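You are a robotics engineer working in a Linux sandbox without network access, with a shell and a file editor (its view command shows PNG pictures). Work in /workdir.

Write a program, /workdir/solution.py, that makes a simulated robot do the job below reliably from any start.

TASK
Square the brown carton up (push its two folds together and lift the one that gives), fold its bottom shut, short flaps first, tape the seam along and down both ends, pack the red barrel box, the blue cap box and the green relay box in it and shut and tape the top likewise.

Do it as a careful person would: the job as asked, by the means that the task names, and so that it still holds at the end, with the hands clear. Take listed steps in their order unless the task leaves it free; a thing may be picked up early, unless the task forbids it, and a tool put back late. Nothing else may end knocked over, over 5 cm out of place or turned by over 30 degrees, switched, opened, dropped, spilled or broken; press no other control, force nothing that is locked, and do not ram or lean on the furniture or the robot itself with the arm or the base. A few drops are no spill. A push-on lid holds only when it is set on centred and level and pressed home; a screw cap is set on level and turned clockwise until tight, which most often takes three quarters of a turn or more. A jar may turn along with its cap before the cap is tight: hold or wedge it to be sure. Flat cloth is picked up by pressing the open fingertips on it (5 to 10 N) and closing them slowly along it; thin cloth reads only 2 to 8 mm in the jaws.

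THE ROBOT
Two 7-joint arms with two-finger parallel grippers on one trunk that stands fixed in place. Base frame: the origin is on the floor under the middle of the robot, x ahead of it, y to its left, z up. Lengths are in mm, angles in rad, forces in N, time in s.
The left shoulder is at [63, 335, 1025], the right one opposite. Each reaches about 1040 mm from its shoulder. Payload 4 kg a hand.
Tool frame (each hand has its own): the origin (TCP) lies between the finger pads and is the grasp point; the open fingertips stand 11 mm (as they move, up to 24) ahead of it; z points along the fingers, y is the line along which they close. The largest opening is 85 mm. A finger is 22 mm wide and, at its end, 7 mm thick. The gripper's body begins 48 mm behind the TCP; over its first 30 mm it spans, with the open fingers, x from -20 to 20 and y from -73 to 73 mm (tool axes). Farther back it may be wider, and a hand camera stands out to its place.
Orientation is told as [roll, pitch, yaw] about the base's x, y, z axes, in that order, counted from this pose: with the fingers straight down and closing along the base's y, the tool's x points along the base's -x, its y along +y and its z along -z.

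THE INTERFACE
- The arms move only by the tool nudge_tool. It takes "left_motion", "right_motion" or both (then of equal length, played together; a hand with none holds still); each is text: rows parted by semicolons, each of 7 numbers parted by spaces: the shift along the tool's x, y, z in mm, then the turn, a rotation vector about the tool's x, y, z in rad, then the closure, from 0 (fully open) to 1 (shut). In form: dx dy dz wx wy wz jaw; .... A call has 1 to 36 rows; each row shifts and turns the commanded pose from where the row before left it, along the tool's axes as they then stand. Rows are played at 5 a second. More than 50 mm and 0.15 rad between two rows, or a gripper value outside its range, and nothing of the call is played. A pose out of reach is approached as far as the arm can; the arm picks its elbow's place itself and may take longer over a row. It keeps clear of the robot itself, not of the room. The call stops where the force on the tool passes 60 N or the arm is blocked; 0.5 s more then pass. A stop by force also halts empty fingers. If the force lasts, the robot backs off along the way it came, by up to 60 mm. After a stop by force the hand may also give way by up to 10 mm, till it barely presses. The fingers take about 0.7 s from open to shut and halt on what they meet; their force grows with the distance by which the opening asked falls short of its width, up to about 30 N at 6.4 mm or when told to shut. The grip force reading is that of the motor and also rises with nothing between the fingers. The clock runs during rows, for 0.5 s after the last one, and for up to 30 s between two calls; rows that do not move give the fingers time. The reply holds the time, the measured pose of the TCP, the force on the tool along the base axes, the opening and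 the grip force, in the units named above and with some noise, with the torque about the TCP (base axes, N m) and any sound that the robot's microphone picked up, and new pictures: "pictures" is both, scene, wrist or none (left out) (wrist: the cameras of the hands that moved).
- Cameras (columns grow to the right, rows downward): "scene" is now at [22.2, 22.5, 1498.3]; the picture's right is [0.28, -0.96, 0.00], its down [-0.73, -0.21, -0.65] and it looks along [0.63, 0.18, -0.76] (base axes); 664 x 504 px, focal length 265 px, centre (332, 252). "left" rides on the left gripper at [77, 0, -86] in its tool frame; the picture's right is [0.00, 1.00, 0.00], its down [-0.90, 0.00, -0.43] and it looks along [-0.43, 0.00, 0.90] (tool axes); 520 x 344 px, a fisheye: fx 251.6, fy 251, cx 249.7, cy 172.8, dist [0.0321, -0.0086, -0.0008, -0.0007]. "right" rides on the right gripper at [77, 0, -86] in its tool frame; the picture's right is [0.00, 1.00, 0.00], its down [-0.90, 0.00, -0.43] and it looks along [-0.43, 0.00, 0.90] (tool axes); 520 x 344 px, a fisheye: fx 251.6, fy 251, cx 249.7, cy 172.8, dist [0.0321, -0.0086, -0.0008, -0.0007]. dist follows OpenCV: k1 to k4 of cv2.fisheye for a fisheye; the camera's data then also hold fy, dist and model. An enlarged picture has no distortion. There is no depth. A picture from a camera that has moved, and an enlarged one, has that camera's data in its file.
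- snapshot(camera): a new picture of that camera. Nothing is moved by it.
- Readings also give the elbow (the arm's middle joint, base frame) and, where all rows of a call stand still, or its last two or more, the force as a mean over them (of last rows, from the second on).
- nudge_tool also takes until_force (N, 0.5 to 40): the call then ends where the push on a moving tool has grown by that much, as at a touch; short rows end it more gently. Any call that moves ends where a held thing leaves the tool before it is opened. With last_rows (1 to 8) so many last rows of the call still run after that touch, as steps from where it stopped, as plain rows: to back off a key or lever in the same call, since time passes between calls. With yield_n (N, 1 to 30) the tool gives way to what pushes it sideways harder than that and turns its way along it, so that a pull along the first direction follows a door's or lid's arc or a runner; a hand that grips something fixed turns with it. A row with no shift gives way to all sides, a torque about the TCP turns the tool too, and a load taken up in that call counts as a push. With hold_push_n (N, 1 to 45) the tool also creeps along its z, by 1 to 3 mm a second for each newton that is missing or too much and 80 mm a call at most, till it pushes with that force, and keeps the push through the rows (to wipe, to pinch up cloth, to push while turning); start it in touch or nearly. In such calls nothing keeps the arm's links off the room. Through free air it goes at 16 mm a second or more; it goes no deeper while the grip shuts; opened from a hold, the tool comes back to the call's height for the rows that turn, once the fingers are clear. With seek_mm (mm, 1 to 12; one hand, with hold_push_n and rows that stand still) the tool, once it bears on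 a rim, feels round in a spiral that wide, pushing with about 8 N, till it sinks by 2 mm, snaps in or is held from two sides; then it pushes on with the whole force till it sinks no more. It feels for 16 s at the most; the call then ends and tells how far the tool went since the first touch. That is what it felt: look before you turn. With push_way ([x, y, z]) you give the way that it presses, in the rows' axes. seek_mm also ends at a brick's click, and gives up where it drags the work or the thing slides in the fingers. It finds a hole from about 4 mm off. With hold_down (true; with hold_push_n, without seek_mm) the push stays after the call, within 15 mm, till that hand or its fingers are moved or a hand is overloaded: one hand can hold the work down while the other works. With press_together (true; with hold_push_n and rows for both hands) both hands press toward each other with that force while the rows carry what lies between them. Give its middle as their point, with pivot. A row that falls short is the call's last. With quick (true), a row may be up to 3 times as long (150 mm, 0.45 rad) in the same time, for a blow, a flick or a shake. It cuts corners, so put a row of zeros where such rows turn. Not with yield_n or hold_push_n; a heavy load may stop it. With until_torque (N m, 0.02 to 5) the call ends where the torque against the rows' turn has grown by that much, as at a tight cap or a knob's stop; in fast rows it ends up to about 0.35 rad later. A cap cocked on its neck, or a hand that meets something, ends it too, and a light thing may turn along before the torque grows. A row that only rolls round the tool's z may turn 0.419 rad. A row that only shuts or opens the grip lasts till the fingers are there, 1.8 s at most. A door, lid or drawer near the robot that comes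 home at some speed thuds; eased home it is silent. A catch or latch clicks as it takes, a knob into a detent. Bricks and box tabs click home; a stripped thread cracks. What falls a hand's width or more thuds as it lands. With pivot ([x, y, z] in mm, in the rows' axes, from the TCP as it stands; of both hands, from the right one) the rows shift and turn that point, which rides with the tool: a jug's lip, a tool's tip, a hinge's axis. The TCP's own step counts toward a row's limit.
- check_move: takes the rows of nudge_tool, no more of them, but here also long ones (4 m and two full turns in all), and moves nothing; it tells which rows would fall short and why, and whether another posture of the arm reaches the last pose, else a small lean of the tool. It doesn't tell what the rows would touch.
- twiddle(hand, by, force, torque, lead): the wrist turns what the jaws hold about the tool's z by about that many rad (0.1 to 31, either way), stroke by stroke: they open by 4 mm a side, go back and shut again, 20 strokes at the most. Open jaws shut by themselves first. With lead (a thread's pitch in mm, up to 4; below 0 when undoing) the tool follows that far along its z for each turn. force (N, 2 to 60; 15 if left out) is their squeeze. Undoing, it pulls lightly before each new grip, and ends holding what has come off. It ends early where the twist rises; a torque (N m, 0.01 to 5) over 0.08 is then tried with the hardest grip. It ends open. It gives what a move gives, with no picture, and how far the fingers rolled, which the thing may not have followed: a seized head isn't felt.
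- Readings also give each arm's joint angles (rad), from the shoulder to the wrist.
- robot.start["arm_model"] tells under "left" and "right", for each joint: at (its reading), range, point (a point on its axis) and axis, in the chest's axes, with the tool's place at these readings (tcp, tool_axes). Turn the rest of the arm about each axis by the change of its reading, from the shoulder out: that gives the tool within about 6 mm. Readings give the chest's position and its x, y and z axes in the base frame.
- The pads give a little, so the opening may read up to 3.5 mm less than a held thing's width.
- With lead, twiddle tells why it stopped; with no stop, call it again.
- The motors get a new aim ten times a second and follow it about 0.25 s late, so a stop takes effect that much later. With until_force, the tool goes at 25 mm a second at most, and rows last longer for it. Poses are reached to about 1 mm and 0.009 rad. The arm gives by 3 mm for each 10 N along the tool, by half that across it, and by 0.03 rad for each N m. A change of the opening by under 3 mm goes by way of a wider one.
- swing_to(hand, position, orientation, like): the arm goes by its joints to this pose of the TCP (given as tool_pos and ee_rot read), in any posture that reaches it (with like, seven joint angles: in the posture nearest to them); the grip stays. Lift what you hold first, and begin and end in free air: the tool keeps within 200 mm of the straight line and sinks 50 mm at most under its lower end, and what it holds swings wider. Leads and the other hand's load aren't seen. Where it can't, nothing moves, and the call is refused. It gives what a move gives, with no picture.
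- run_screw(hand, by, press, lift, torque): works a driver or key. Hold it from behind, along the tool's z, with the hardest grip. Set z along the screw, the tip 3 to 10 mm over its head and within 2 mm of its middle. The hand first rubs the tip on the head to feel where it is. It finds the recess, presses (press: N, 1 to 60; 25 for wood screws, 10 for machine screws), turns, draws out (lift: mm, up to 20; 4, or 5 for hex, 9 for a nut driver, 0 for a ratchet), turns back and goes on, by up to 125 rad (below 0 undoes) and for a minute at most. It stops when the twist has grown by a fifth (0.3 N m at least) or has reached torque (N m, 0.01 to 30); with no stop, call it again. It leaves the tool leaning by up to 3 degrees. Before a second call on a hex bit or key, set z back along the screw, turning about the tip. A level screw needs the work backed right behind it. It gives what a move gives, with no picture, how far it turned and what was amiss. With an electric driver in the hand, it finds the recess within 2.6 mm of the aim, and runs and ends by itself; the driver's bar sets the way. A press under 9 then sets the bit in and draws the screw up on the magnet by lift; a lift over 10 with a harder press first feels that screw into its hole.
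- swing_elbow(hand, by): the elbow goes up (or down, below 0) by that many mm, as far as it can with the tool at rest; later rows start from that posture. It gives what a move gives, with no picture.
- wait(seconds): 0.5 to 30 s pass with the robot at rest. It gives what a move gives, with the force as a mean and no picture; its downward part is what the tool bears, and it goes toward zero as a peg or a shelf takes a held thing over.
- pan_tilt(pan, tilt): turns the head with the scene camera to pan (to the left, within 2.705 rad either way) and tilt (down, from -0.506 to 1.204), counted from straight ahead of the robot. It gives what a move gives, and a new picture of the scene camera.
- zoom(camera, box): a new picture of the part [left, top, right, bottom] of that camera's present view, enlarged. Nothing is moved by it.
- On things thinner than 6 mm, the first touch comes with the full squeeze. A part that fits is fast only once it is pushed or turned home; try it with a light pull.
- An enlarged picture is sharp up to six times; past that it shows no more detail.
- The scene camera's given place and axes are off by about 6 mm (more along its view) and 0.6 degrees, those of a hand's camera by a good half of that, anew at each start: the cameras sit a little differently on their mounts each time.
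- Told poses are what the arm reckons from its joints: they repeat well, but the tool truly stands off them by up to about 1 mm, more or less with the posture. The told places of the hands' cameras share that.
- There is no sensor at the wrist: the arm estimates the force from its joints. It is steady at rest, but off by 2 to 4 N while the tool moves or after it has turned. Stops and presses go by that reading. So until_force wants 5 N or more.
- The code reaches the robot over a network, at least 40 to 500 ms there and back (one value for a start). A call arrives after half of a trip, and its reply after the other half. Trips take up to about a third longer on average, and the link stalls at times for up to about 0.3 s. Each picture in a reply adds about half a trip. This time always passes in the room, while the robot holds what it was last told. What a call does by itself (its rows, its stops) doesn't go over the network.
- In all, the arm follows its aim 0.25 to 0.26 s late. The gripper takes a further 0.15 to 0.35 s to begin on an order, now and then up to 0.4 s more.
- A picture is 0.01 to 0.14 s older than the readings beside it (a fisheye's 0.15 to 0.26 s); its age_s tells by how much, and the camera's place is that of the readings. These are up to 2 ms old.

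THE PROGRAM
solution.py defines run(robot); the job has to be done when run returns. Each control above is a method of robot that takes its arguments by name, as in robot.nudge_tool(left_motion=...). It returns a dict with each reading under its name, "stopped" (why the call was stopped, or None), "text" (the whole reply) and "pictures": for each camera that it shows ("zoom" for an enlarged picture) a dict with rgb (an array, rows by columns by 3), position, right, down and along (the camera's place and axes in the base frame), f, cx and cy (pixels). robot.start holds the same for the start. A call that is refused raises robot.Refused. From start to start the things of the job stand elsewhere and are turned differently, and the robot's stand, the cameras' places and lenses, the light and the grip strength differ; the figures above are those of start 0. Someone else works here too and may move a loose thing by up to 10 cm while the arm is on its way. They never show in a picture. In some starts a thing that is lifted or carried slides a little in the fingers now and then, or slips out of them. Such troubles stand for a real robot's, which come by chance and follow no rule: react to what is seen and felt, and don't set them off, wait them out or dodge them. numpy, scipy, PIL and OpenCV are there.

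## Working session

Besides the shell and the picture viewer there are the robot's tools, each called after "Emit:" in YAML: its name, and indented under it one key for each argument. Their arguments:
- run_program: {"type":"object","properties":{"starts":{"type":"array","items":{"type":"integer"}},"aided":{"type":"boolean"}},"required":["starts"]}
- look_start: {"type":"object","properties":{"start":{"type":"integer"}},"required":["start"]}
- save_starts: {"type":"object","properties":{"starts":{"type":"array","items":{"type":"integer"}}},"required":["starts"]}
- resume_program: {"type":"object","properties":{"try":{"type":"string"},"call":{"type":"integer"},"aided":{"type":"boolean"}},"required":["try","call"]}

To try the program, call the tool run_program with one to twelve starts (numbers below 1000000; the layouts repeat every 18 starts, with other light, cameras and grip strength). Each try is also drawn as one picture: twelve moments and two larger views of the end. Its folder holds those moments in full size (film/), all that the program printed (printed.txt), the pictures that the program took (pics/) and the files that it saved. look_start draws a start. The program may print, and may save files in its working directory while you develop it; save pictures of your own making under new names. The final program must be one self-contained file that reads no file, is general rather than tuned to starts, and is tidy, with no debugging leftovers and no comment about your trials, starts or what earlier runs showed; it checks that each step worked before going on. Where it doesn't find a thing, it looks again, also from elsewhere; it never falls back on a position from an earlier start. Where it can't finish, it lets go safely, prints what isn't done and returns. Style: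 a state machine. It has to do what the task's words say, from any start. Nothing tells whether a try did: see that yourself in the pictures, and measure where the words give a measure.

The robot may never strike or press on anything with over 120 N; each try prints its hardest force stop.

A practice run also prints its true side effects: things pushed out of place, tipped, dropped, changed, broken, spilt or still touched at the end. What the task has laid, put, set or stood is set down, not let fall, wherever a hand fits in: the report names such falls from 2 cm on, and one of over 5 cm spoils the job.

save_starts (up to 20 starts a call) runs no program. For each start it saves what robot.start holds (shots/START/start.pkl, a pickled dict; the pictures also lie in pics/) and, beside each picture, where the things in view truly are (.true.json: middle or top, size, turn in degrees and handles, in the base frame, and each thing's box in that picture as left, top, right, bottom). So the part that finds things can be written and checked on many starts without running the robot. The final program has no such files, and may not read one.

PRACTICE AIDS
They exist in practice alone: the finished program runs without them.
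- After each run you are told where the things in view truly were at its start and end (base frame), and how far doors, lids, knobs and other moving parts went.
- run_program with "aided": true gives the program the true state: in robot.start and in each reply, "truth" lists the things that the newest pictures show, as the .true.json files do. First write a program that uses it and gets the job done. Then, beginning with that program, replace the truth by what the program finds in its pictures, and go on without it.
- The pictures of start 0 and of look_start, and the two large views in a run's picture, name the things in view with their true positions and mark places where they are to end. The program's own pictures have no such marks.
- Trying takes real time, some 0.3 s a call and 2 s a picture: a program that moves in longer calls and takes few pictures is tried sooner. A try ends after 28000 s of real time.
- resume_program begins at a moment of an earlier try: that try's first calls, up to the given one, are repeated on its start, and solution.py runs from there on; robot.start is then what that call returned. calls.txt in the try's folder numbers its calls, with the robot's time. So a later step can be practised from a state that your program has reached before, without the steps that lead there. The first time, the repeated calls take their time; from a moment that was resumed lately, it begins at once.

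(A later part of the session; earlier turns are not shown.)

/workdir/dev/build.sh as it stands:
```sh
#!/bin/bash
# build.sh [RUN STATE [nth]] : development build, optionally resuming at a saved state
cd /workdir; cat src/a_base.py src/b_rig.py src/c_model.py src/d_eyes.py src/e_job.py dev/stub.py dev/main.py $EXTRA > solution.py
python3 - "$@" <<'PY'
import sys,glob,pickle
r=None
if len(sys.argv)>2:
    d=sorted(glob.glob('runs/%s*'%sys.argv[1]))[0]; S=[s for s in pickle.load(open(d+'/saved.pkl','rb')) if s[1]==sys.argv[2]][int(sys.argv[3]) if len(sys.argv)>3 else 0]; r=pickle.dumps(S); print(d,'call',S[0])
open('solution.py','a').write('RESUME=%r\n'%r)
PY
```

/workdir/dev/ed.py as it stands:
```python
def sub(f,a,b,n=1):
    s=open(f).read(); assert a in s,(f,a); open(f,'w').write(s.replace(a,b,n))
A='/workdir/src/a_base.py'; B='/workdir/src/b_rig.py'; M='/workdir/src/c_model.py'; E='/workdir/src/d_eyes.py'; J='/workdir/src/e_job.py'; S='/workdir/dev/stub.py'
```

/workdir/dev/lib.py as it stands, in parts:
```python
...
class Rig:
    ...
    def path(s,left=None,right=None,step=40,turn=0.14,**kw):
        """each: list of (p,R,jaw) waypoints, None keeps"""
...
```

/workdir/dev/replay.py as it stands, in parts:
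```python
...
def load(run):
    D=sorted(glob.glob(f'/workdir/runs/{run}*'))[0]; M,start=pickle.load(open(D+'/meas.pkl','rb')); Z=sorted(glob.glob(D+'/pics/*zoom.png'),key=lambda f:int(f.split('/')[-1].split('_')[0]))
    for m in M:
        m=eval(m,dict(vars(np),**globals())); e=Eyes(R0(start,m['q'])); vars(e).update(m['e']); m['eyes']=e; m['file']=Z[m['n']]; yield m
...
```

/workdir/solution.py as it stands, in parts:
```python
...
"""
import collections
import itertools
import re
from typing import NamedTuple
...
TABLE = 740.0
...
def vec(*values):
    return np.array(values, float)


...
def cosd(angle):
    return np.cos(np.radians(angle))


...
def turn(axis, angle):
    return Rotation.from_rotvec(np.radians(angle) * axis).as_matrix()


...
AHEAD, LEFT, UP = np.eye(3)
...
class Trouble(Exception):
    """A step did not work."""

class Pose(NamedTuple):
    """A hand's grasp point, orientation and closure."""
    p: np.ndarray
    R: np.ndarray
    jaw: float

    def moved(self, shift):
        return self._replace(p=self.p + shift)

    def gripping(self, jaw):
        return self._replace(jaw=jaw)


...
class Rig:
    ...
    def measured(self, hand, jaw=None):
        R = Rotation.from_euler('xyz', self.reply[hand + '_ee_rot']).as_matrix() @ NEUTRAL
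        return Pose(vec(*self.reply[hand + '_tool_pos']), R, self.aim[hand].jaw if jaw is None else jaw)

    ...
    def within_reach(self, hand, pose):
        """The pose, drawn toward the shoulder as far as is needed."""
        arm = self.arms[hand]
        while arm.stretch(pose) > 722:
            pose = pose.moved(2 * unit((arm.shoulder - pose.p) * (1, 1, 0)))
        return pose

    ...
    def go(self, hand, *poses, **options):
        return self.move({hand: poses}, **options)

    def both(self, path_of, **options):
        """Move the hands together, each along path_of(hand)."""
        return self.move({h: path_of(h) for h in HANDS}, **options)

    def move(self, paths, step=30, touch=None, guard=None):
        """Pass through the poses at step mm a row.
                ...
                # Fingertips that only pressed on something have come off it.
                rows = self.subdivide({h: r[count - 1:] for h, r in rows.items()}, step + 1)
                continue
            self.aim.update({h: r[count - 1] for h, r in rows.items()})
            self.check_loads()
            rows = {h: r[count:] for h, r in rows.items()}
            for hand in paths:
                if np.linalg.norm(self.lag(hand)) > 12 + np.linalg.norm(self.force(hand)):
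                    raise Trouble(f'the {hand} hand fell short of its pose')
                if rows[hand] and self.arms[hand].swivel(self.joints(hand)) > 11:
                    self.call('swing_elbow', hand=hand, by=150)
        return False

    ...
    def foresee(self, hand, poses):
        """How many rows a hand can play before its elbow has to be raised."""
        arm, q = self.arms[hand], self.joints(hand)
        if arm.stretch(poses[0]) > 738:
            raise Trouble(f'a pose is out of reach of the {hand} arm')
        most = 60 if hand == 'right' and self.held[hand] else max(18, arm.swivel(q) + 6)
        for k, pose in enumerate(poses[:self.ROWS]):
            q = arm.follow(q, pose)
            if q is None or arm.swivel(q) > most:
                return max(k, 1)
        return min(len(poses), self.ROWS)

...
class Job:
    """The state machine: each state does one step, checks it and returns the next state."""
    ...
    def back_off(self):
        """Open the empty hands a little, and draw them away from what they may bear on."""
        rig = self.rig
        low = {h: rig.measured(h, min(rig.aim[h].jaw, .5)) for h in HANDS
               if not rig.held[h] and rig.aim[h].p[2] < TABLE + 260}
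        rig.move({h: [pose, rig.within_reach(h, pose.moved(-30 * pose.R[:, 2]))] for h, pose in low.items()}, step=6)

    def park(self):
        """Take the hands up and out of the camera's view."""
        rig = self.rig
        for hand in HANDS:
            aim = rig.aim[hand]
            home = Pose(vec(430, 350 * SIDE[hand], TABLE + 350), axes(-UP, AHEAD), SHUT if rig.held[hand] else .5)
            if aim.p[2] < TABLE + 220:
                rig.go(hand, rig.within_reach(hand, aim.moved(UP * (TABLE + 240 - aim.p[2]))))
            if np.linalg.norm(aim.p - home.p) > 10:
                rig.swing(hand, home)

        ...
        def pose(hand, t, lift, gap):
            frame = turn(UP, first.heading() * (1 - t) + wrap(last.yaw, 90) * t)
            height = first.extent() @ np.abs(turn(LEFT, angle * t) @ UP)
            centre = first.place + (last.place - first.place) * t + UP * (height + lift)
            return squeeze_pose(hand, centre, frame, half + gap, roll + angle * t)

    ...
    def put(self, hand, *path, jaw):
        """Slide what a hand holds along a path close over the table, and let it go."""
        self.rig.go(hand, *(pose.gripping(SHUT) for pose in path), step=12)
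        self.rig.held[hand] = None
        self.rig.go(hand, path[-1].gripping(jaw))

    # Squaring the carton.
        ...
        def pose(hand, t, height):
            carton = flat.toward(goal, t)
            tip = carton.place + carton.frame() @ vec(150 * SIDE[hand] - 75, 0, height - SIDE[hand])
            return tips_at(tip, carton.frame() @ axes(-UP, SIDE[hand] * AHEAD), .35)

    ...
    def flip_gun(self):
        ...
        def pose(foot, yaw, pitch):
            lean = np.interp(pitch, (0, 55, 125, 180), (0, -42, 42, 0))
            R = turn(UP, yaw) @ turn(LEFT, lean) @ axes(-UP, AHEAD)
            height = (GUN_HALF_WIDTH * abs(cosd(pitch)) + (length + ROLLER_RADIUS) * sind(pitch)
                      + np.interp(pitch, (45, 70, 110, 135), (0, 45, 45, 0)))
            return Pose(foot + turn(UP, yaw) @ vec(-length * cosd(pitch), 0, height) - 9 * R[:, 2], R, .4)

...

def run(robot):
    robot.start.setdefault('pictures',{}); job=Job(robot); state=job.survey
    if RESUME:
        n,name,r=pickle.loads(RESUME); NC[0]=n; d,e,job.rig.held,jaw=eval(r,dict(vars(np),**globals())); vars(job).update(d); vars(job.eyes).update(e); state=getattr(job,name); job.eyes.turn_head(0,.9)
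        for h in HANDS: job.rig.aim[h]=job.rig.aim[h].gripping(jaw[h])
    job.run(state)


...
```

View /workdir/pics/m.png

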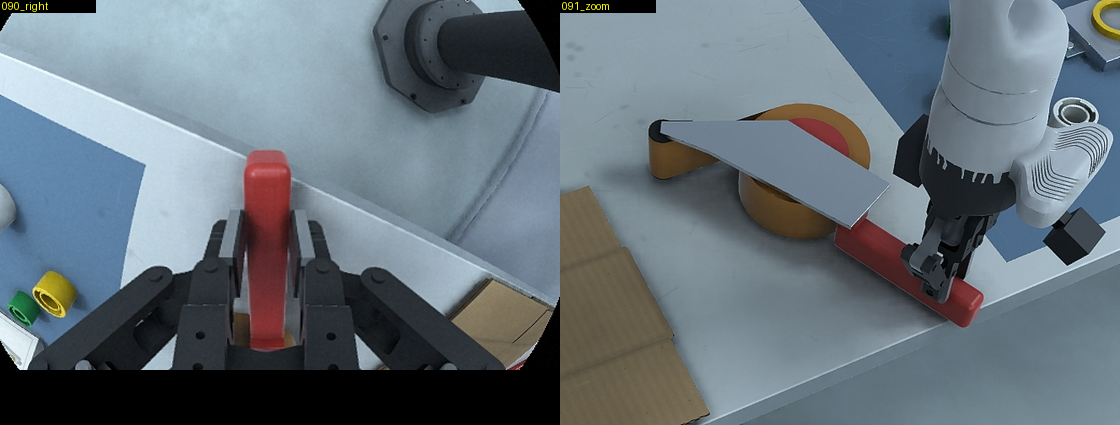

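```bash
cd /workdir && python3 - <<'EOF'
exec(open('/workdir/dev/ed.py').read())
sub(J,"vec(-length * cosd(pitch), 0, height) - 9 * R[:, 2], R, .4)","vec(-length * cosd(pitch), 0, height) - (9 + pitch / 15) * R[:, 2], R, .4)")
sub(J,"""            return Pose(foot + turn(UP, yaw) @ vec(-length * cosd(pitch), 0, height) - (9 + pitch / 15) * R[:, 2], R, .4)
""","""            heel = foot + turn(UP, yaw) @ vec(-length * cosd(pitch), 0, height)
            return Pose(heel - np.interp(pitch, (0, 180), (9, 21)) * R[:, 2], R, .4)
""")
sub(J,"""        self.rig.held[hand] = None
        self.rig.go(hand, path[-1].gripping(jaw))
""","""        self.rig.let_go(hand, jaw)
""")
sub(B,"""    def both(self, path_of""","""    def let_go(self, hand, jaw):
        \"\"\"Open a hand where it is; the robot then stops pushing on the load.\"\"\"
        self.held[hand], self.aim[hand] = None, self.measured(hand)
        self.go(hand, self.aim[hand].gripping(jaw))

    def both(self, path_of""")
sub(B,"""                    raise Trouble(f'the {hand} hand fell short of its pose')""","""                    self.aim[hand] = self.measured(hand)
                    raise OutOfReach(f'the {hand} hand fell short of its pose')""")
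sub(B,"raise Trouble(f'a pose is out of reach","raise OutOfReach(f'a pose is out of reach")
sub(A,'''class Pose(NamedTuple)''','''class OutOfReach(Trouble):
    """An arm could not follow its path."""


class Pose(NamedTuple)''')
sub(A,"import collections\n","import collections\nimport contextlib\n")
sub(J,"""        rig.move({h: [pose, rig.within_reach(h, pose.moved(-30 * pose.R[:, 2]))] for h, pose in low.items()}, step=6)
""","""        paths = {h: [pose, rig.within_reach(h, pose.moved(-30 * pose.R[:, 2]))] for h, pose in low.items()}
        with contextlib.suppress(OutOfReach):
            rig.move(paths, step=6)
""")
sub(J,"""                rig.go(hand, rig.within_reach(hand, aim.moved(UP * (TABLE + 240 - aim.p[2]))))
""","""                with contextlib.suppress(OutOfReach):
                    rig.go(hand, rig.within_reach(hand, aim.moved(UP * (TABLE + 240 - aim.p[2]))))
""")
open('/workdir/src/f_run.py','w').write('''

def run(robot):
    job = Job(robot)
    job.run(job.survey)
''')
EOF
dev/build.sh; python3 -m pyflakes solution.py | head; python3 dev/sim.py 0 7 10 2>&1 | tail -8 | cut -c1-400
```

```text
0 n35/11  lim6r=0(lay_gun_down:521) gap=-2(fold_long:389) leaf=18(tape:487)
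7 n37/9  j6l=1(fold_long:394) lim6r=0(tape:487) gap=-0(fold_long:389) handle_x=12(tape:476)
10 n35/16  lim6r=0(lay_gun_down:521) gap=-0(fold_long:389)
python3.13: No module named pyflakes
```

Emit:
run_program:
  starts: [108,109,110,111,112,115,118,123,122,113,119,125]
  aided: true

```text
start 108: the program ran to its end; ended at 1125 s after 467 calls; force stops 0; side effects: none; picture: runs/057_start108/film.png
truly, at the start (base frame, mm): brown carton middle [595.0, 85.0, 742.0], turned -90.0 degrees; red barrel box middle [557.0, 268.0, 755.0], turned 126.0 degrees; brown carton inside top [553.0, 85.0, 818.0], turned -90.0 degrees; blue cap box middle [609.0, 408.0, 758.0], turned -42.0 degrees; green relay box middle [746.0, 320.0, 756.0], turned -67.0 degrees; brown carton back bottom flap middle [509.0, -65.0, 751.0], turned to 0.0 degrees (shut 90.0, open 0.0); brown carton back wall middle [595.0, -65.0, 751.0], turned to 178.0 degrees (shut 90.0, open 0.0); brown carton front bottom flap middle [509.0, 85.0, 742.0], turned to 0.0 degrees (shut 90.0, open 0.0); brown carton left bottom flap middle [513.0, 120.0, 748.0], turned to 0.0 degrees (shut 90.0, open 0.0); brown carton left wall middle [595.0, 120.0, 748.0], turned to 2.0 degrees (shut 90.0, open 0.0); brown carton back top flap middle [681.0, -65.0, 751.0], turned to 0.0 degrees (shut 90.0, open 0.0); brown carton front top flap middle [681.0, 85.0, 742.0], turned to 0.0 degrees (shut 90.0, open 0.0); brown carton left top flap middle [677.0, 120.0, 748.0], turned to 0.0 degrees (shut 90.0, open 0.0); red tape gun middle [609.0, -331.0, 769.0], turned 10.0 degrees
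truly, at the end (base frame, mm): brown carton middle [520.0, 32.0, 790.0], turned -2.0 degrees; red barrel box middle [442.0, -39.0, 762.0], turned -91.0 degrees; brown carton inside top [518.0, -44.0, 748.0], turned -2.0 degrees; blue cap box middle [600.0, -45.0, 765.0], turned -92.0 degrees; green relay box middle [521.0, -44.0, 760.0], turned 89.0 degrees; brown carton back top flap middle [523.0, -83.0, 838.0], turned to 90.2 degrees (shut 90.0, open 0.0); red tape gun middle [612.0, -331.0, 769.0], turned 10.0 degrees; brown carton back wall middle [522.0, -121.0, 790.0], turned to 92.5 degrees (shut 90.0, open 0.0); brown carton left top flap middle [447.0, -41.0, 834.0], turned to 90.0 degrees (shut 90.0, open 0.0); brown carton right top flap middle [594.0, -48.0, 834.0], turned to 90.0 degrees (shut 90.0, open 0.0); brown carton left wall middle [409.0, -42.0, 790.0], turned to 87.5 degrees (shut 90.0, open 0.0); wide-bore barrel middle [600.0, -560.0, 752.0], turned -90.0 degrees; brown carton front top flap middle [519.0, -6.0, 838.0], turned to 90.3 degrees (shut 90.0, open 0.0); brown carton back bottom flap middle [523.0, -83.0, 742.0], turned to 90.0 degrees (shut 90.0, open 0.0)
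truly, parts that move: brown carton back bottom flap turns from 90 (shut) to 0 (open) degrees: 0 at the start, 0 to 90.3 on the way, 90 at the end; brown carton back wall turns from 90 (shut) to 0 (open) degrees: 178 at the start, 45.1 to 178 on the way, 92.5 at the end; brown carton front bottom flap turns from 90 (shut) to 0 (open) degrees: 0 at the start, 0 to 90.3 on the way, 90 at the end; brown carton left bottom flap turns from 90 (shut) to 0 (open) degrees: 0 at the start, -0.4 to 147.9 on the way, 89.7 at the end; brown carton left wall turns from 90 (shut) to 0 (open) degrees: 2 at the start, 2 to 134.9 on the way, 87.5 at the end; brown carton back top flap turns from 90 (shut) to 0 (open) degrees: 0 at the start, -1.3 to 90.3 on the way, 90.2 at the end; brown carton front top flap turns from 90 (shut) to 0 (open) degrees: 0 at the start, -2.3 to 90.3 on the way, 90.3 at the end; brown carton left top flap turns from 90 (shut) to 0 (open) degrees: 0 at the start, 0 to 126.2 on the way, 90 at the end

start 109: the program ran to its end; ended at 1175 s after 490 calls; force stops 0; side effects: none; picture: runs/057_start109/film.png
truly, at the start (base frame, mm): brown carton middle [529.0, 109.0, 742.0], turned -77.0 degrees; red barrel box middle [394.0, 294.0, 755.0], turned 75.0 degrees; brown carton inside top [488.0, 100.0, 818.0], turned -77.0 degrees; blue cap box middle [565.0, 398.0, 758.0], turned -170.0 degrees; green relay box middle [695.0, 322.0, 756.0], turned 142.0 degrees; brown carton back bottom flap middle [478.0, -56.0, 751.0], turned to 0.0 degrees (shut 90.0, open 0.0); brown carton back wall middle [562.0, -37.0, 751.0], turned to 178.0 degrees (shut 90.0, open 0.0); brown carton front bottom flap middle [445.0, 90.0,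 742.0], turned to 0.0 degrees (shut 90.0, open 0.0); brown carton left bottom flap middle [441.0, 125.0, 748.0], turned to 0.0 degrees (shut 90.0, open 0.0); brown carton back top flap middle [647.0, -18.0, 751.0], turned to 0.0 degrees (shut 90.0, open 0.0); brown carton left wall middle [521.0, 143.0, 748.0], turned to 2.0 degrees (shut 90.0, open 0.0); brown carton front top flap middle [613.0, 128.0, 742.0], turned to 0.0 degrees (shut 90.0, open 0.0); brown carton left top flap middle [602.0, 161.0, 748.0], turned to 0.0 degrees (shut 90.0, open 0.0); leaflet middle [787.0, 38.0, 873.0], turned -79.0 degrees; red tape gun middle [509.0, -381.0, 769.0], turned 10.0 degrees
truly, at the end (base frame, mm): brown carton middle [404.0, -12.0, 790.0], turned 14.0 degrees; red barrel box middle [347.0, -104.0, 762.0], turned -74.0 degrees; brown carton inside top [422.0, -86.0, 748.0], turned 14.0 degrees; blue cap box middle [501.0, -65.0, 765.0], turned 103.0 degrees; green relay box middle [424.0, -83.0, 760.0], turned 105.0 degrees; red tape gun middle [511.0, -379.0, 769.0], turned 10.0 degrees; brown carton back top flap middle [435.0, -123.0, 838.0], turned to 90.2 degrees (shut 90.0, open 0.0); brown carton back wall middle [444.0, -160.0, 790.0], turned to 91.4 degrees (shut 90.0, open 0.0); brown carton left top flap middle [352.0, -103.0, 834.0], turned to 90.0 degrees (shut 90.0, open 0.0); brown carton right top flap middle [496.0, -69.0, 834.0], turned to 90.0 degrees (shut 90.0, open 0.0); brown carton front top flap middle [413.0, -49.0, 838.0], turned to 90.3 degrees (shut 90.0, open 0.0); brown carton left wall middle [315.0, -113.0, 790.0], turned to 88.6 degrees (shut 90.0, open 0.0); brown carton back bottom flap middle [435.0, -123.0, 742.0], turned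 to 90.1 degrees (shut 90.0, open 0.0); brown carton right wall middle [533.0, -59.0, 790.0], turned to 88.6 degrees (shut 90.0, open 0.0); brown carton left bottom flap middle [352.0, -103.0, 745.0], turned to 89.8 degrees (shut 90.0, open 0.0); wide-bore barrel middle [500.0, -610.0, 752.0], turned -90.0 degrees
truly, parts that move: brown carton back bottom flap turns from 90 (shut) to 0 (open) degrees: 0 at the start, -0.1 to 90.4 on the way, 90.1 at the end; brown carton back wall turns from 90 (shut) to 0 (open) degrees: 178 at the start, 45 to 178 on the way, 91.4 at the end; brown carton front bottom flap turns from 90 (shut) to 0 (open) degrees: 0 at the start, -0.1 to 90.4 on the way, 90.1 at the end; brown carton left bottom flap turns from 90 (shut) to 0 (open) degrees: 0 at the start, -0.2 to 150 on the way, 89.8 at the end; brown carton back top flap turns from 90 (shut) to 0 (open) degrees: 0 at the start, -1.2 to 90.3 on the way, 90.2 at the end; brown carton left wall turns from 90 (shut) to 0 (open) degrees: 2 at the start, 2 to 135 on the way, 88.6 at the end; brown carton front top flap turns from 90 (shut) to 0 (open) degrees: 0 at the start, -1.7 to 90.3 on the way, 90.3 at the end; brown carton left top flap turns from 90 (shut) to 0 (open) degrees: 0 at the start, 0 to 127.5 on the way, 90 at the end

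start 110: the program ran to its end; ended at 1087 s after 468 calls; force stops 0; side effects: none; picture: runs/057_start110/film.png
truly, at the start (base frame, mm): brown carton middle [609.0, 67.0, 742.0], turned -91.0 degrees; red barrel box middle [492.0, 369.0, 755.0], turned 170.0 degrees; brown carton inside top [566.0, 67.0, 818.0], turned -91.0 degrees; blue cap box middle [788.0, 323.0, 758.0], turned -32.0 degrees; green relay box middle [647.0, 330.0, 756.0], turned 145.0 degrees; brown carton back bottom flap middle [521.0, -83.0, 751.0], turned to 0.0 degrees (shut 90.0, open 0.0); brown carton front bottom flap middle [522.0, 67.0, 742.0], turned to 0.0 degrees (shut 90.0, open 0.0); brown carton left bottom flap middle [526.0, 102.0, 748.0], turned to 0.0 degrees (shut 90.0, open 0.0); brown carton back wall middle [607.0, -83.0, 751.0], turned to 178.0 degrees (shut 90.0, open 0.0); brown carton left wall middle [609.0, 102.0, 748.0], turned to 2.0 degrees (shut 90.0, open 0.0); brown carton back top flap middle [694.0, -84.0, 751.0], turned to 0.0 degrees (shut 90.0, open 0.0); brown carton front top flap middle [695.0, 66.0, 742.0], turned to 0.0 degrees (shut 90.0, open 0.0); brown carton left top flap middle [691.0, 101.0, 748.0], turned to 0.0 degrees (shut 90.0, open 0.0)
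truly, at the end (base frame, mm): brown carton middle [523.0, 27.0, 790.0], turned -2.0 degrees; red barrel box middle [443.0, -46.0, 762.0], turned 90.0 degrees; brown carton inside top [520.0, -50.0, 748.0], turned -2.0 degrees; blue cap box middle [523.0, -51.0, 762.0], turned -92.0 degrees; green relay box middle [602.0, -50.0, 764.0], turned 87.0 degrees; brown carton back top flap middle [523.0, -89.0, 838.0], turned to 90.2 degrees (shut 90.0, open 0.0); red tape gun middle [613.0, -331.0, 769.0], turned 10.0 degrees; brown carton back wall middle [522.0, -127.0, 790.0], turned to 91.6 degrees (shut 90.0, open 0.0); brown carton left top flap middle [449.0, -47.0, 834.0], turned to 90.0 degrees (shut 90.0, open 0.0); brown carton right top flap middle [596.0, -54.0, 834.0], turned to 90.0 degrees (shut 90.0, open 0.0); brown carton left wall middle [410.0, -47.0, 790.0], turned to 88.4 degrees (shut 90.0, open 0.0); brown carton front top flap middle [521.0, -12.0, 838.0], turned to 90.3 degrees (shut 90.0, open 0.0); wide-bore barrel middle [600.0, -560.0, 752.0], turned -90.0 degrees; brown carton back bottom flap middle [523.0, -89.0, 742.0], turned to 90.0 degrees (shut 90.0, open 0.0)
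truly, parts that move: brown carton back bottom flap turns from 90 (shut) to 0 (open) degrees: 0 at the start, 0 to 90.4 on the way, 90 at the end; brown carton front bottom flap turns from 90 (shut) to 0 (open) degrees: 0 at the start, 0 to 90.5 on the way, 90 at the end; brown carton left bottom flap turns from 90 (shut) to 0 (open) degrees: 0 at the start, -0.2 to 154.3 on the way, 89.7 at the end; brown carton back wall turns from 90 (shut) to 0 (open) degrees: 178 at the start, 45 to 178 on the way, 91.6 at the end; brown carton left wall turns from 90 (shut) to 0 (open) degrees: 2 at the start, 2 to 135 on the way, 88.4 at the end; brown carton back top flap turns from 90 (shut) to 0 (open) degrees: 0 at the start, -0.5 to 90.3 on the way, 90.2 at the end; brown carton front top flap turns from 90 (shut) to 0 (open) degrees: 0 at the start, -1 to 90.3 on the way, 90.3 at the end; brown carton left top flap turns from 90 (shut) to 0 (open) degrees: 0 at the start, 0 to 123.6 on the way, 90 at the end

start 111: the program ran to its end; ended at 1288 s after 508 calls; force stops 0; side effects: none; picture: runs/057_start111/film.png
truly, at the start (base frame, mm): brown carton middle [538.0, 5.0, 742.0], turned -93.0 degrees; red barrel box middle [413.0, 304.0, 755.0], turned -98.0 degrees; brown carton inside top [496.0, 7.0, 818.0], turned -93.0 degrees; blue cap box middle [616.0, 315.0, 758.0], turned 71.0 degrees; green relay box middle [580.0, 183.0, 756.0], turned -177.0 degrees; brown carton back wall middle [530.0, -145.0, 751.0], turned to 178.0 degrees (shut 90.0, open 0.0); brown carton back bottom flap middle [444.0, -141.0, 751.0], turned to 0.0 degrees (shut 90.0, open 0.0); brown carton back top flap middle [617.0, -149.0, 751.0], turned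 to 0.0 degrees (shut 90.0, open 0.0); brown carton front bottom flap middle [452.0, 9.0, 742.0], turned to 0.0 degrees (shut 90.0, open 0.0); brown carton left wall middle [540.0, 40.0, 748.0], turned to 2.0 degrees (shut 90.0, open 0.0); brown carton front top flap middle [624.0, 1.0, 742.0], turned to 0.0 degrees (shut 90.0, open 0.0); brown carton left bottom flap middle [457.0, 44.0, 748.0], turned to 0.0 degrees (shut 90.0, open 0.0); brown carton left top flap middle [622.0, 36.0, 748.0], turned to 0.0 degrees (shut 90.0, open 0.0); red tape gun middle [559.0, -431.0, 769.0], turned 10.0 degrees; leaflet middle [857.0, -103.0, 873.0], turned -84.0 degrees
truly, at the end (base frame, mm): brown carton middle [461.0, -11.0, 790.0], turned 6.0 degrees; red barrel box middle [394.0, -94.0, 762.0], turned 98.0 degrees; brown carton inside top [469.0, -87.0, 748.0], turned 6.0 degrees; blue cap box middle [472.0, -87.0, 762.0], turned -83.0 degrees; green relay box middle [551.0, -77.0, 764.0], turned 95.0 degrees; brown carton back top flap middle [475.0, -125.0, 838.0], turned to 90.2 degrees (shut 90.0, open 0.0); brown carton back wall middle [479.0, -163.0, 790.0], turned to 90.7 degrees (shut 90.0, open 0.0); brown carton left top flap middle [397.0, -95.0, 834.0], turned to 90.0 degrees (shut 90.0, open 0.0); red tape gun middle [563.0, -427.0, 769.0], turned 10.0 degrees; brown carton right top flap middle [543.0, -79.0, 834.0], turned to 90.0 degrees (shut 90.0, open 0.0); brown carton front top flap middle [465.0, -49.0, 838.0], turned to 90.3 degrees (shut 90.0, open 0.0); brown carton left wall middle [359.0, -99.0, 790.0], turned to 89.3 degrees (shut 90.0, open 0.0); brown carton back bottom flap middle [475.0, -125.0, 742.0], turned to 90.0 degrees (shut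 90.0, open 0.0); brown carton left bottom flap middle [397.0, -95.0, 745.0], turned to 89.7 degrees (shut 90.0, open 0.0); brown carton right wall middle [581.0, -75.0, 790.0], turned to 89.3 degrees (shut 90.0, open 0.0)
truly, parts that move: brown carton back wall turns from 90 (shut) to 0 (open) degrees: 178 at the start, 45 to 178 on the way, 90.7 at the end; brown carton back bottom flap turns from 90 (shut) to 0 (open) degrees: 0 at the start, -0.1 to 90.4 on the way, 90 at the end; brown carton back top flap turns from 90 (shut) to 0 (open) degrees: 0 at the start, -1.3 to 90.3 on the way, 90.2 at the end; brown carton front bottom flap turns from 90 (shut) to 0 (open) degrees: 0 at the start, 0 to 90.4 on the way, 90 at the end; brown carton left wall turns from 90 (shut) to 0 (open) degrees: 2 at the start, 2 to 135 on the way, 89.3 at the end; brown carton front top flap turns from 90 (shut) to 0 (open) degrees: 0 at the start, -1.7 to 90.3 on the way, 90.3 at the end; brown carton left bottom flap turns from 90 (shut) to 0 (open) degrees: 0 at the start, -0.3 to 150.3 on the way, 89.7 at the end; brown carton left top flap turns from 90 (shut) to 0 (open) degrees: 0 at the start, 0 to 126.4 on the way, 90 at the end

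start 112: the program ran to its end; ended at 1142 s after 477 calls; force stops 0; side effects: none; picture: runs/057_start112/film.png
truly, at the start (base frame, mm): red barrel box middle [441.0, 229.0, 755.0], turned 166.0 degrees; brown carton inside top [496.0, 50.0, 818.0], turned -113.0 degrees; blue cap box middle [605.0, 215.0, 758.0], turned 99.0 degrees; green relay box middle [744.0, 297.0, 756.0], turned -71.0 degrees; brown carton back bottom flap middle [397.0, -71.0, 751.0], turned to 0.0 degrees (shut 90.0, open 0.0); brown carton back wall middle [477.0, -104.0, 751.0], turned to 178.0 degrees (shut 90.0, open 0.0); brown carton left bottom flap middle [473.0, 98.0, 748.0], turned to 0.0 degrees (shut 90.0, open 0.0); brown carton front bottom flap middle [456.0, 67.0, 742.0], turned to 0.0 degrees (shut 90.0, open 0.0); brown carton left wall middle [549.0, 66.0, 748.0], turned to 2.0 degrees (shut 90.0, open 0.0); brown carton back top flap middle [556.0, -138.0, 751.0], turned to 0.0 degrees (shut 90.0, open 0.0); brown carton front top flap middle [615.0, 0.0, 742.0], turned to 0.0 degrees (shut 90.0, open 0.0); brown carton left top flap middle [625.0, 34.0, 748.0], turned to 0.0 degrees (shut 90.0, open 0.0)
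truly, at the end (base frame, mm): brown carton middle [466.0, -8.0, 790.0], turned 7.0 degrees; red barrel box middle [397.0, -94.0, 762.0], turned 99.0 degrees; brown carton inside top [475.0, -84.0, 748.0], turned 7.0 degrees; blue cap box middle [553.0, -71.0, 765.0], turned -83.0 degrees; green relay box middle [474.0, -81.0, 760.0], turned 97.0 degrees; brown carton back top flap middle [478.0, -123.0, 838.0], turned to 90.2 degrees (shut 90.0, open 0.0); brown carton back wall middle [482.0, -161.0, 790.0], turned to 89.2 degrees (shut 90.0, open 0.0); brown carton left top flap middle [401.0, -94.0, 834.0], turned to 90.0 degrees (shut 90.0, open 0.0); red tape gun middle [563.0, -429.0, 769.0], turned 10.0 degrees; brown carton right top flap middle [547.0, -75.0, 834.0], turned to 90.0 degrees (shut 90.0, open 0.0); brown carton front top flap middle [471.0, -46.0, 838.0], turned to 90.3 degrees (shut 90.0, open 0.0); brown carton left wall middle [363.0, -98.0, 790.0], turned to 90.8 degrees (shut 90.0, open 0.0); brown carton back bottom flap middle [478.0, -123.0, 742.0], turned to 90.0 degrees (shut 90.0, open 0.0); brown carton left bottom flap middle [401.0, -94.0, 745.0], turned to 89.7 degrees (shut 90.0, open 0.0); brown carton right wall middle [585.0, -71.0, 790.0], turned to 90.8 degrees (shut 90.0, open 0.0)
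truly, parts that move: brown carton back bottom flap turns from 90 (shut) to 0 (open) degrees: 0 at the start, -0.2 to 90.5 on the way, 90 at the end; brown carton back wall turns from 90 (shut) to 0 (open) degrees: 178 at the start, 45 to 178 on the way, 89.2 at the end; brown carton left bottom flap turns from 90 (shut) to 0 (open) degrees: 0 at the start, -0.1 to 144 on the way, 89.7 at the end; brown carton front bottom flap turns from 90 (shut) to 0 (open) degrees: 0 at the start, 0 to 90.6 on the way, 90 at the end; brown carton left wall turns from 90 (shut) to 0 (open) degrees: 2 at the start, 2 to 135 on the way, 90.8 at the end; brown carton back top flap turns from 90 (shut) to 0 (open) degrees: 0 at the start, -1 to 90.3 on the way, 90.2 at the end; brown carton front top flap turns from 90 (shut) to 0 (open) degrees: 0 at the start, -1.8 to 90.3 on the way, 90.3 at the end; brown carton left top flap turns from 90 (shut) to 0 (open) degrees: 0 at the start, 0 to 127.8 on the way, 90 at the end

start 115: the program ran to its end; ended at 1299 s after 494 calls; force stops 0; side effects: none; picture: runs/057_start115/film.png
truly, at the start (base frame, mm): brown carton middle [490.0, -68.0, 742.0], turned -98.0 degrees; red barrel box middle [333.0, 208.0, 755.0], turned 59.0 degrees; brown carton inside top [448.0, -62.0, 818.0], turned -98.0 degrees; blue cap box middle [597.0, 111.0, 758.0], turned -18.0 degrees; green relay box middle [452.0, 251.0, 756.0], turned -124.0 degrees; brown carton back wall middle [469.0, -216.0, 751.0], turned to 178.0 degrees (shut 90.0, open 0.0); brown carton back top flap middle [555.0, -228.0, 751.0], turned to 0.0 degrees (shut 90.0, open 0.0); brown carton back bottom flap middle [384.0, -204.0, 751.0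], turned to 0.0 degrees (shut 90.0, open 0.0); brown carton front top flap middle [575.0, -79.0, 742.0], turned to 0.0 degrees (shut 90.0, open 0.0); red tape gun middle [459.0, -431.0, 769.0], turned 10.0 degrees; brown carton left wall middle [494.0, -33.0, 748.0], turned to 2.0 degrees (shut 90.0, open 0.0); brown carton left top flap middle [576.0, -44.0, 748.0], turned to 0.0 degrees (shut 90.0, open 0.0); brown carton front bottom flap middle [404.0, -56.0, 742.0], turned to 0.0 degrees (shut 90.0, open 0.0); brown carton left bottom flap middle [413.0, -22.0, 748.0], turned to 0.0 degrees (shut 90.0, open 0.0); leaflet middle [791.0, -39.0, 873.0], turned -85.0 degrees
truly, at the end (base frame, mm): brown carton middle [346.0, -16.0, 790.0], turned 22.0 degrees; red barrel box middle [303.0, -116.0, 762.0], turned -66.0 degrees; brown carton inside top [375.0, -87.0, 748.0], turned 22.0 degrees; blue cap box middle [376.0, -87.0, 762.0], turned -67.0 degrees; green relay box middle [449.0, -56.0, 764.0], turned 111.0 degrees; red tape gun middle [461.0, -429.0, 769.0], turned 10.0 degrees; brown carton back top flap middle [390.0, -123.0, 838.0], turned to 90.2 degrees (shut 90.0, open 0.0); brown carton back wall middle [404.0, -158.0, 790.0], turned to 90.0 degrees (shut 90.0, open 0.0); brown carton left top flap middle [307.0, -115.0, 834.0], turned to 90.0 degrees (shut 90.0, open 0.0); brown carton right top flap middle [443.0, -59.0, 834.0], turned to 90.0 degrees (shut 90.0, open 0.0); brown carton front top flap middle [361.0, -51.0, 838.0], turned to 90.3 degrees (shut 90.0, open 0.0); brown carton left wall middle [272.0, -130.0, 790.0], turned to 90.0 degrees (shut 90.0, open 0.0); brown carton back bottom flap middle [390.0, -123.0, 742.0], turned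 to 90.1 degrees (shut 90.0, open 0.0); brown carton right wall middle [479.0, -45.0, 790.0], turned to 90.0 degrees (shut 90.0, open 0.0); brown carton left bottom flap middle [307.0, -115.0, 745.0], turned to 89.8 degrees (shut 90.0, open 0.0)
truly, parts that move: brown carton back wall turns from 90 (shut) to 0 (open) degrees: 178 at the start, 45 to 178 on the way, 90 at the end; brown carton back top flap turns from 90 (shut) to 0 (open) degrees: 0 at the start, -0.8 to 90.3 on the way, 90.2 at the end; brown carton back bottom flap turns from 90 (shut) to 0 (open) degrees: 0 at the start, 0 to 90.4 on the way, 90.1 at the end; brown carton front top flap turns from 90 (shut) to 0 (open) degrees: 0 at the start, -1.9 to 90.4 on the way, 90.3 at the end; brown carton left wall turns from 90 (shut) to 0 (open) degrees: 2 at the start, 2 to 135 on the way, 90 at the end; brown carton left top flap turns from 90 (shut) to 0 (open) degrees: 0 at the start, 0 to 127.7 on the way, 90 at the end; brown carton front bottom flap turns from 90 (shut) to 0 (open) degrees: 0 at the start, 0 to 90.5 on the way, 90.1 at the end; brown carton left bottom flap turns from 90 (shut) to 0 (open) degrees: 0 at the start, 0 to 149.4 on the way, 89.8 at the end

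start 118: the program ran to its end; ended at 1184 s after 476 calls; force stops 0; side effects: none; picture: runs/057_start118/film.png
truly, at the start (base frame, mm): brown carton middle [626.0, -5.0, 742.0], turned -75.0 degrees; red barrel box middle [527.0, 199.0, 755.0], turned -140.0 degrees; brown carton inside top [586.0, -16.0, 818.0], turned -75.0 degrees; blue cap box middle [683.0, 193.0, 758.0], turned 76.0 degrees; green relay box middle [681.0, 364.0, 756.0], turned 117.0 degrees; brown carton back bottom flap middle [583.0, -172.0, 751.0], turned to 0.0 degrees (shut 90.0, open 0.0); brown carton front bottom flap middle [543.0, -28.0, 742.0], turned to 0.0 degrees (shut 90.0, open 0.0); brown carton back wall middle [666.0, -149.0, 751.0], turned to 178.0 degrees (shut 90.0, open 0.0); brown carton left bottom flap middle [537.0, 7.0, 748.0], turned to 0.0 degrees (shut 90.0, open 0.0); brown carton left wall middle [617.0, 29.0, 748.0], turned to 2.0 degrees (shut 90.0, open 0.0); brown carton back top flap middle [749.0, -126.0, 751.0], turned to 0.0 degrees (shut 90.0, open 0.0); brown carton front top flap middle [709.0, 18.0, 742.0], turned to 0.0 degrees (shut 90.0, open 0.0); brown carton left top flap middle [696.0, 51.0, 748.0], turned to 0.0 degrees (shut 90.0, open 0.0); red tape gun middle [659.0, -381.0, 769.0], turned 10.0 degrees
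truly, at the end (base frame, mm): brown carton middle [583.0, -11.0, 790.0], turned -11.0 degrees; red barrel box middle [493.0, -73.0, 762.0], turned 82.0 degrees; brown carton inside top [569.0, -87.0, 748.0], turned -11.0 degrees; blue cap box middle [571.0, -88.0, 762.0], turned -100.0 degrees; green relay box middle [651.0, -95.0, 764.0], turned -101.0 degrees; brown carton back top flap middle [567.0, -126.0, 838.0], turned to 90.1 degrees (shut 90.0, open 0.0); brown carton back wall middle [560.0, -163.0, 790.0], turned to 92.2 degrees (shut 90.0, open 0.0); brown carton left top flap middle [499.0, -72.0, 834.0], turned to 90.0 degrees (shut 90.0, open 0.0); red tape gun middle [660.0, -383.0, 769.0], turned 10.0 degrees; brown carton left wall middle [461.0, -67.0, 790.0], turned to 87.8 degrees (shut 90.0, open 0.0); brown carton right top flap middle [644.0, -102.0, 834.0], turned to 90.0 degrees (shut 90.0, open 0.0); brown carton front top flap middle [576.0, -49.0, 838.0], turned to 90.3 degrees (shut 90.0, open 0.0); brown carton back bottom flap middle [567.0, -126.0, 742.0], turned to 90.0 degrees (shut 90.0, open 0.0); brown carton left bottom flap middle [499.0, -72.0, 745.0], turned to 89.7 degrees (shut 90.0, open 0.0)
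truly, parts that move: brown carton back bottom flap turns from 90 (shut) to 0 (open) degrees: 0 at the start, -0.6 to 90.4 on the way, 90 at the end; brown carton front bottom flap turns from 90 (shut) to 0 (open) degrees: 0 at the start, 0 to 90.4 on the way, 90 at the end; brown carton back wall turns from 90 (shut) to 0 (open) degrees: 178 at the start, 45 to 178 on the way, 92.2 at the end; brown carton left bottom flap turns from 90 (shut) to 0 (open) degrees: 0 at the start, -0.3 to 148.2 on the way, 89.7 at the end; brown carton left wall turns from 90 (shut) to 0 (open) degrees: 2 at the start, 2 to 135 on the way, 87.8 at the end; brown carton back top flap turns from 90 (shut) to 0 (open) degrees: 0 at the start, -1.3 to 90.3 on the way, 90.1 at the end; brown carton front top flap turns from 90 (shut) to 0 (open) degrees: 0 at the start, -1.5 to 90.3 on the way, 90.3 at the end; brown carton left top flap turns from 90 (shut) to 0 (open) degrees: 0 at the start, 0 to 125.4 on the way, 90 at the end

start 123: the program ran to its end; ended at 1366 s after 504 calls; force stops 0; side effects: none; picture: runs/057_start123/film.png
truly, at the start (base frame, mm): brown carton middle [580.0, 37.0, 742.0], turned -104.0 degrees; red barrel box middle [504.0, 275.0, 755.0], turned -138.0 degrees; brown carton inside top [539.0, 47.0, 818.0], turned -104.0 degrees; blue cap box middle [727.0, 192.0, 758.0], turned -81.0 degrees; green relay box middle [621.0, 336.0, 756.0], turned 100.0 degrees; brown carton back wall middle [543.0, -108.0, 751.0], turned to 178.0 degrees (shut 90.0, open 0.0); brown carton back bottom flap middle [460.0, -87.0, 751.0], turned to 0.0 degrees (shut 90.0, open 0.0); brown carton back top flap middle [627.0, -130.0, 751.0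], turned to 0.0 degrees (shut 90.0, open 0.0); brown carton front bottom flap middle [496.0, 58.0, 742.0], turned to 0.0 degrees (shut 90.0, open 0.0); brown carton front top flap middle [664.0, 16.0, 742.0], turned to 0.0 degrees (shut 90.0, open 0.0); brown carton left wall middle [589.0, 71.0, 748.0], turned to 2.0 degrees (shut 90.0, open 0.0); brown carton left bottom flap middle [509.0, 91.0, 748.0], turned to 0.0 degrees (shut 90.0, open 0.0); brown carton left top flap middle [669.0, 51.0, 748.0], turned to 0.0 degrees (shut 90.0, open 0.0); red tape gun middle [559.0, -431.0, 769.0], turned 10.0 degrees; leaflet middle [876.0, -148.0, 873.0], turned -98.0 degrees
truly, at the end (base frame, mm): brown carton middle [464.0, -7.0, 790.0], turned 7.0 degrees; red barrel box middle [396.0, -92.0, 762.0], turned 99.0 degrees; brown carton inside top [473.0, -83.0, 748.0], turned 7.0 degrees; blue cap box middle [474.0, -82.0, 762.0], turned 97.0 degrees; green relay box middle [553.0, -72.0, 764.0], turned -84.0 degrees; brown carton back top flap middle [478.0, -122.0, 838.0], turned to 90.2 degrees (shut 90.0, open 0.0); brown carton back wall middle [483.0, -160.0, 790.0], turned to 90.2 degrees (shut 90.0, open 0.0); red tape gun middle [560.0, -430.0, 769.0], turned 10.0 degrees; brown carton left top flap middle [400.0, -92.0, 834.0], turned to 90.0 degrees (shut 90.0, open 0.0); brown carton right top flap middle [547.0, -75.0, 834.0], turned to 90.0 degrees (shut 90.0, open 0.0); brown carton front top flap middle [469.0, -45.0, 838.0], turned to 90.3 degrees (shut 90.0, open 0.0); brown carton left wall middle [363.0, -97.0, 790.0], turned to 89.8 degrees (shut 90.0, open 0.0); brown carton back bottom flap middle [478.0, -122.0, 742.0], turned to 90.0 degrees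 (shut 90.0, open 0.0); brown carton left bottom flap middle [400.0, -92.0, 745.0], turned to 89.7 degrees (shut 90.0, open 0.0); brown carton right wall middle [585.0, -70.0, 790.0], turned to 89.8 degrees (shut 90.0, open 0.0)
truly, parts that move: brown carton back wall turns from 90 (shut) to 0 (open) degrees: 178 at the start, 45 to 178 on the way, 90.2 at the end; brown carton back bottom flap turns from 90 (shut) to 0 (open) degrees: 0 at the start, 0 to 90.4 on the way, 90 at the end; brown carton back top flap turns from 90 (shut) to 0 (open) degrees: 0 at the start, -1.1 to 90.3 on the way, 90.2 at the end; brown carton front bottom flap turns from 90 (shut) to 0 (open) degrees: 0 at the start, 0 to 90.4 on the way, 90 at the end; brown carton front top flap turns from 90 (shut) to 0 (open) degrees: 0 at the start, -1.3 to 90.3 on the way, 90.3 at the end; brown carton left wall turns from 90 (shut) to 0 (open) degrees: 2 at the start, 2 to 135 on the way, 89.8 at the end; brown carton left bottom flap turns from 90 (shut) to 0 (open) degrees: 0 at the start, -0.1 to 148.8 on the way, 89.7 at the end; brown carton left top flap turns from 90 (shut) to 0 (open) degrees: 0 at the start, 0 to 127 on the way, 90 at the end

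start 122: the program ran to its end; ended at 1250 s after 492 calls; force stops 0; side effects: none; picture: runs/057_start122/film.png
truly, at the start (base frame, mm): brown carton middle [458.0, -50.0, 742.0], turned -99.0 degrees; red barrel box middle [501.0, 179.0, 755.0], turned 8.0 degrees; brown carton inside top [417.0, -44.0, 818.0], turned -99.0 degrees; blue cap box middle [470.0, 330.0, 758.0], turned 57.0 degrees; green relay box middle [652.0, 195.0, 756.0], turned 164.0 degrees; brown carton back top flap middle [520.0, -212.0, 751.0], turned to 0.0 degrees (shut 90.0, open 0.0); brown carton back wall middle [435.0, -198.0, 751.0], turned to 178.0 degrees (shut 90.0, open 0.0); brown carton front top flap middle [544.0, -64.0, 742.0], turned to 0.0 degrees (shut 90.0, open 0.0); brown carton left top flap middle [545.0, -29.0, 748.0], turned to 0.0 degrees (shut 90.0, open 0.0); brown carton back bottom flap middle [349.0, -185.0, 751.0], turned to 0.0 degrees (shut 90.0, open 0.0); brown carton left wall middle [464.0, -16.0, 748.0], turned to 2.0 degrees (shut 90.0, open 0.0); leaflet middle [772.0, -105.0, 873.0], turned -86.0 degrees; brown carton front bottom flap middle [373.0, -37.0, 742.0], turned to 0.0 degrees (shut 90.0, open 0.0); brown carton left bottom flap middle [383.0, -3.0, 748.0], turned to 0.0 degrees (shut 90.0, open 0.0); red tape gun middle [459.0, -431.0, 769.0], turned 10.0 degrees
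truly, at the end (base frame, mm): brown carton middle [348.0, -14.0, 790.0], turned 22.0 degrees; red barrel box middle [448.0, -53.0, 762.0], turned -69.0 degrees; brown carton inside top [377.0, -85.0, 748.0], turned 22.0 degrees; blue cap box middle [303.0, -115.0, 765.0], turned -66.0 degrees; green relay box middle [376.0, -85.0, 760.0], turned 113.0 degrees; red tape gun middle [459.0, -428.0, 769.0], turned 11.0 degrees; brown carton back top flap middle [390.0, -122.0, 838.0], turned to 90.2 degrees (shut 90.0, open 0.0); brown carton back wall middle [404.0, -157.0, 790.0], turned to 89.4 degrees (shut 90.0, open 0.0); brown carton left top flap middle [308.0, -114.0, 834.0], turned to 90.0 degrees (shut 90.0, open 0.0); brown carton right top flap middle [444.0, -57.0, 834.0], turned to 90.0 degrees (shut 90.0, open 0.0); brown carton front top flap middle [362.0, -50.0, 838.0], turned to 90.3 degrees (shut 90.0, open 0.0); brown carton left wall middle [272.0, -128.0, 790.0], turned to 90.6 degrees (shut 90.0, open 0.0); brown carton back bottom flap middle [390.0, -122.0, 742.0], turned to 90.1 degrees (shut 90.0, open 0.0); brown carton right wall middle [479.0, -44.0, 790.0], turned to 90.6 degrees (shut 90.0, open 0.0); brown carton left bottom flap middle [308.0, -114.0, 745.0], turned to 89.8 degrees (shut 90.0, open 0.0)
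truly, parts that move: brown carton back top flap turns from 90 (shut) to 0 (open) degrees: 0 at the start, -1.5 to 90.3 on the way, 90.2 at the end; brown carton back wall turns from 90 (shut) to 0 (open) degrees: 178 at the start, 45 to 178 on the way, 89.4 at the end; brown carton front top flap turns from 90 (shut) to 0 (open) degrees: 0 at the start, -2.6 to 90.4 on the way, 90.3 at the end; brown carton left top flap turns from 90 (shut) to 0 (open) degrees: 0 at the start, 0 to 126.7 on the way, 90 at the end; brown carton back bottom flap turns from 90 (shut) to 0 (open) degrees: 0 at the start, -0.2 to 90.4 on the way, 90.1 at the end; brown carton left wall turns from 90 (shut) to 0 (open) degrees: 2 at the start, 2 to 135 on the way, 90.6 at the end; brown carton front bottom flap turns from 90 (shut) to 0 (open) degrees: 0 at the start, 0 to 90.6 on the way, 90.1 at the end; brown carton left bottom flap turns from 90 (shut) to 0 (open) degrees: 0 at the start, -0.3 to 141.9 on the way, 89.8 at the end

start 113: the program ran to its end; ended at 1145 s after 496 calls; force stops 0; side effects: none; picture: runs/057_start113/film.png
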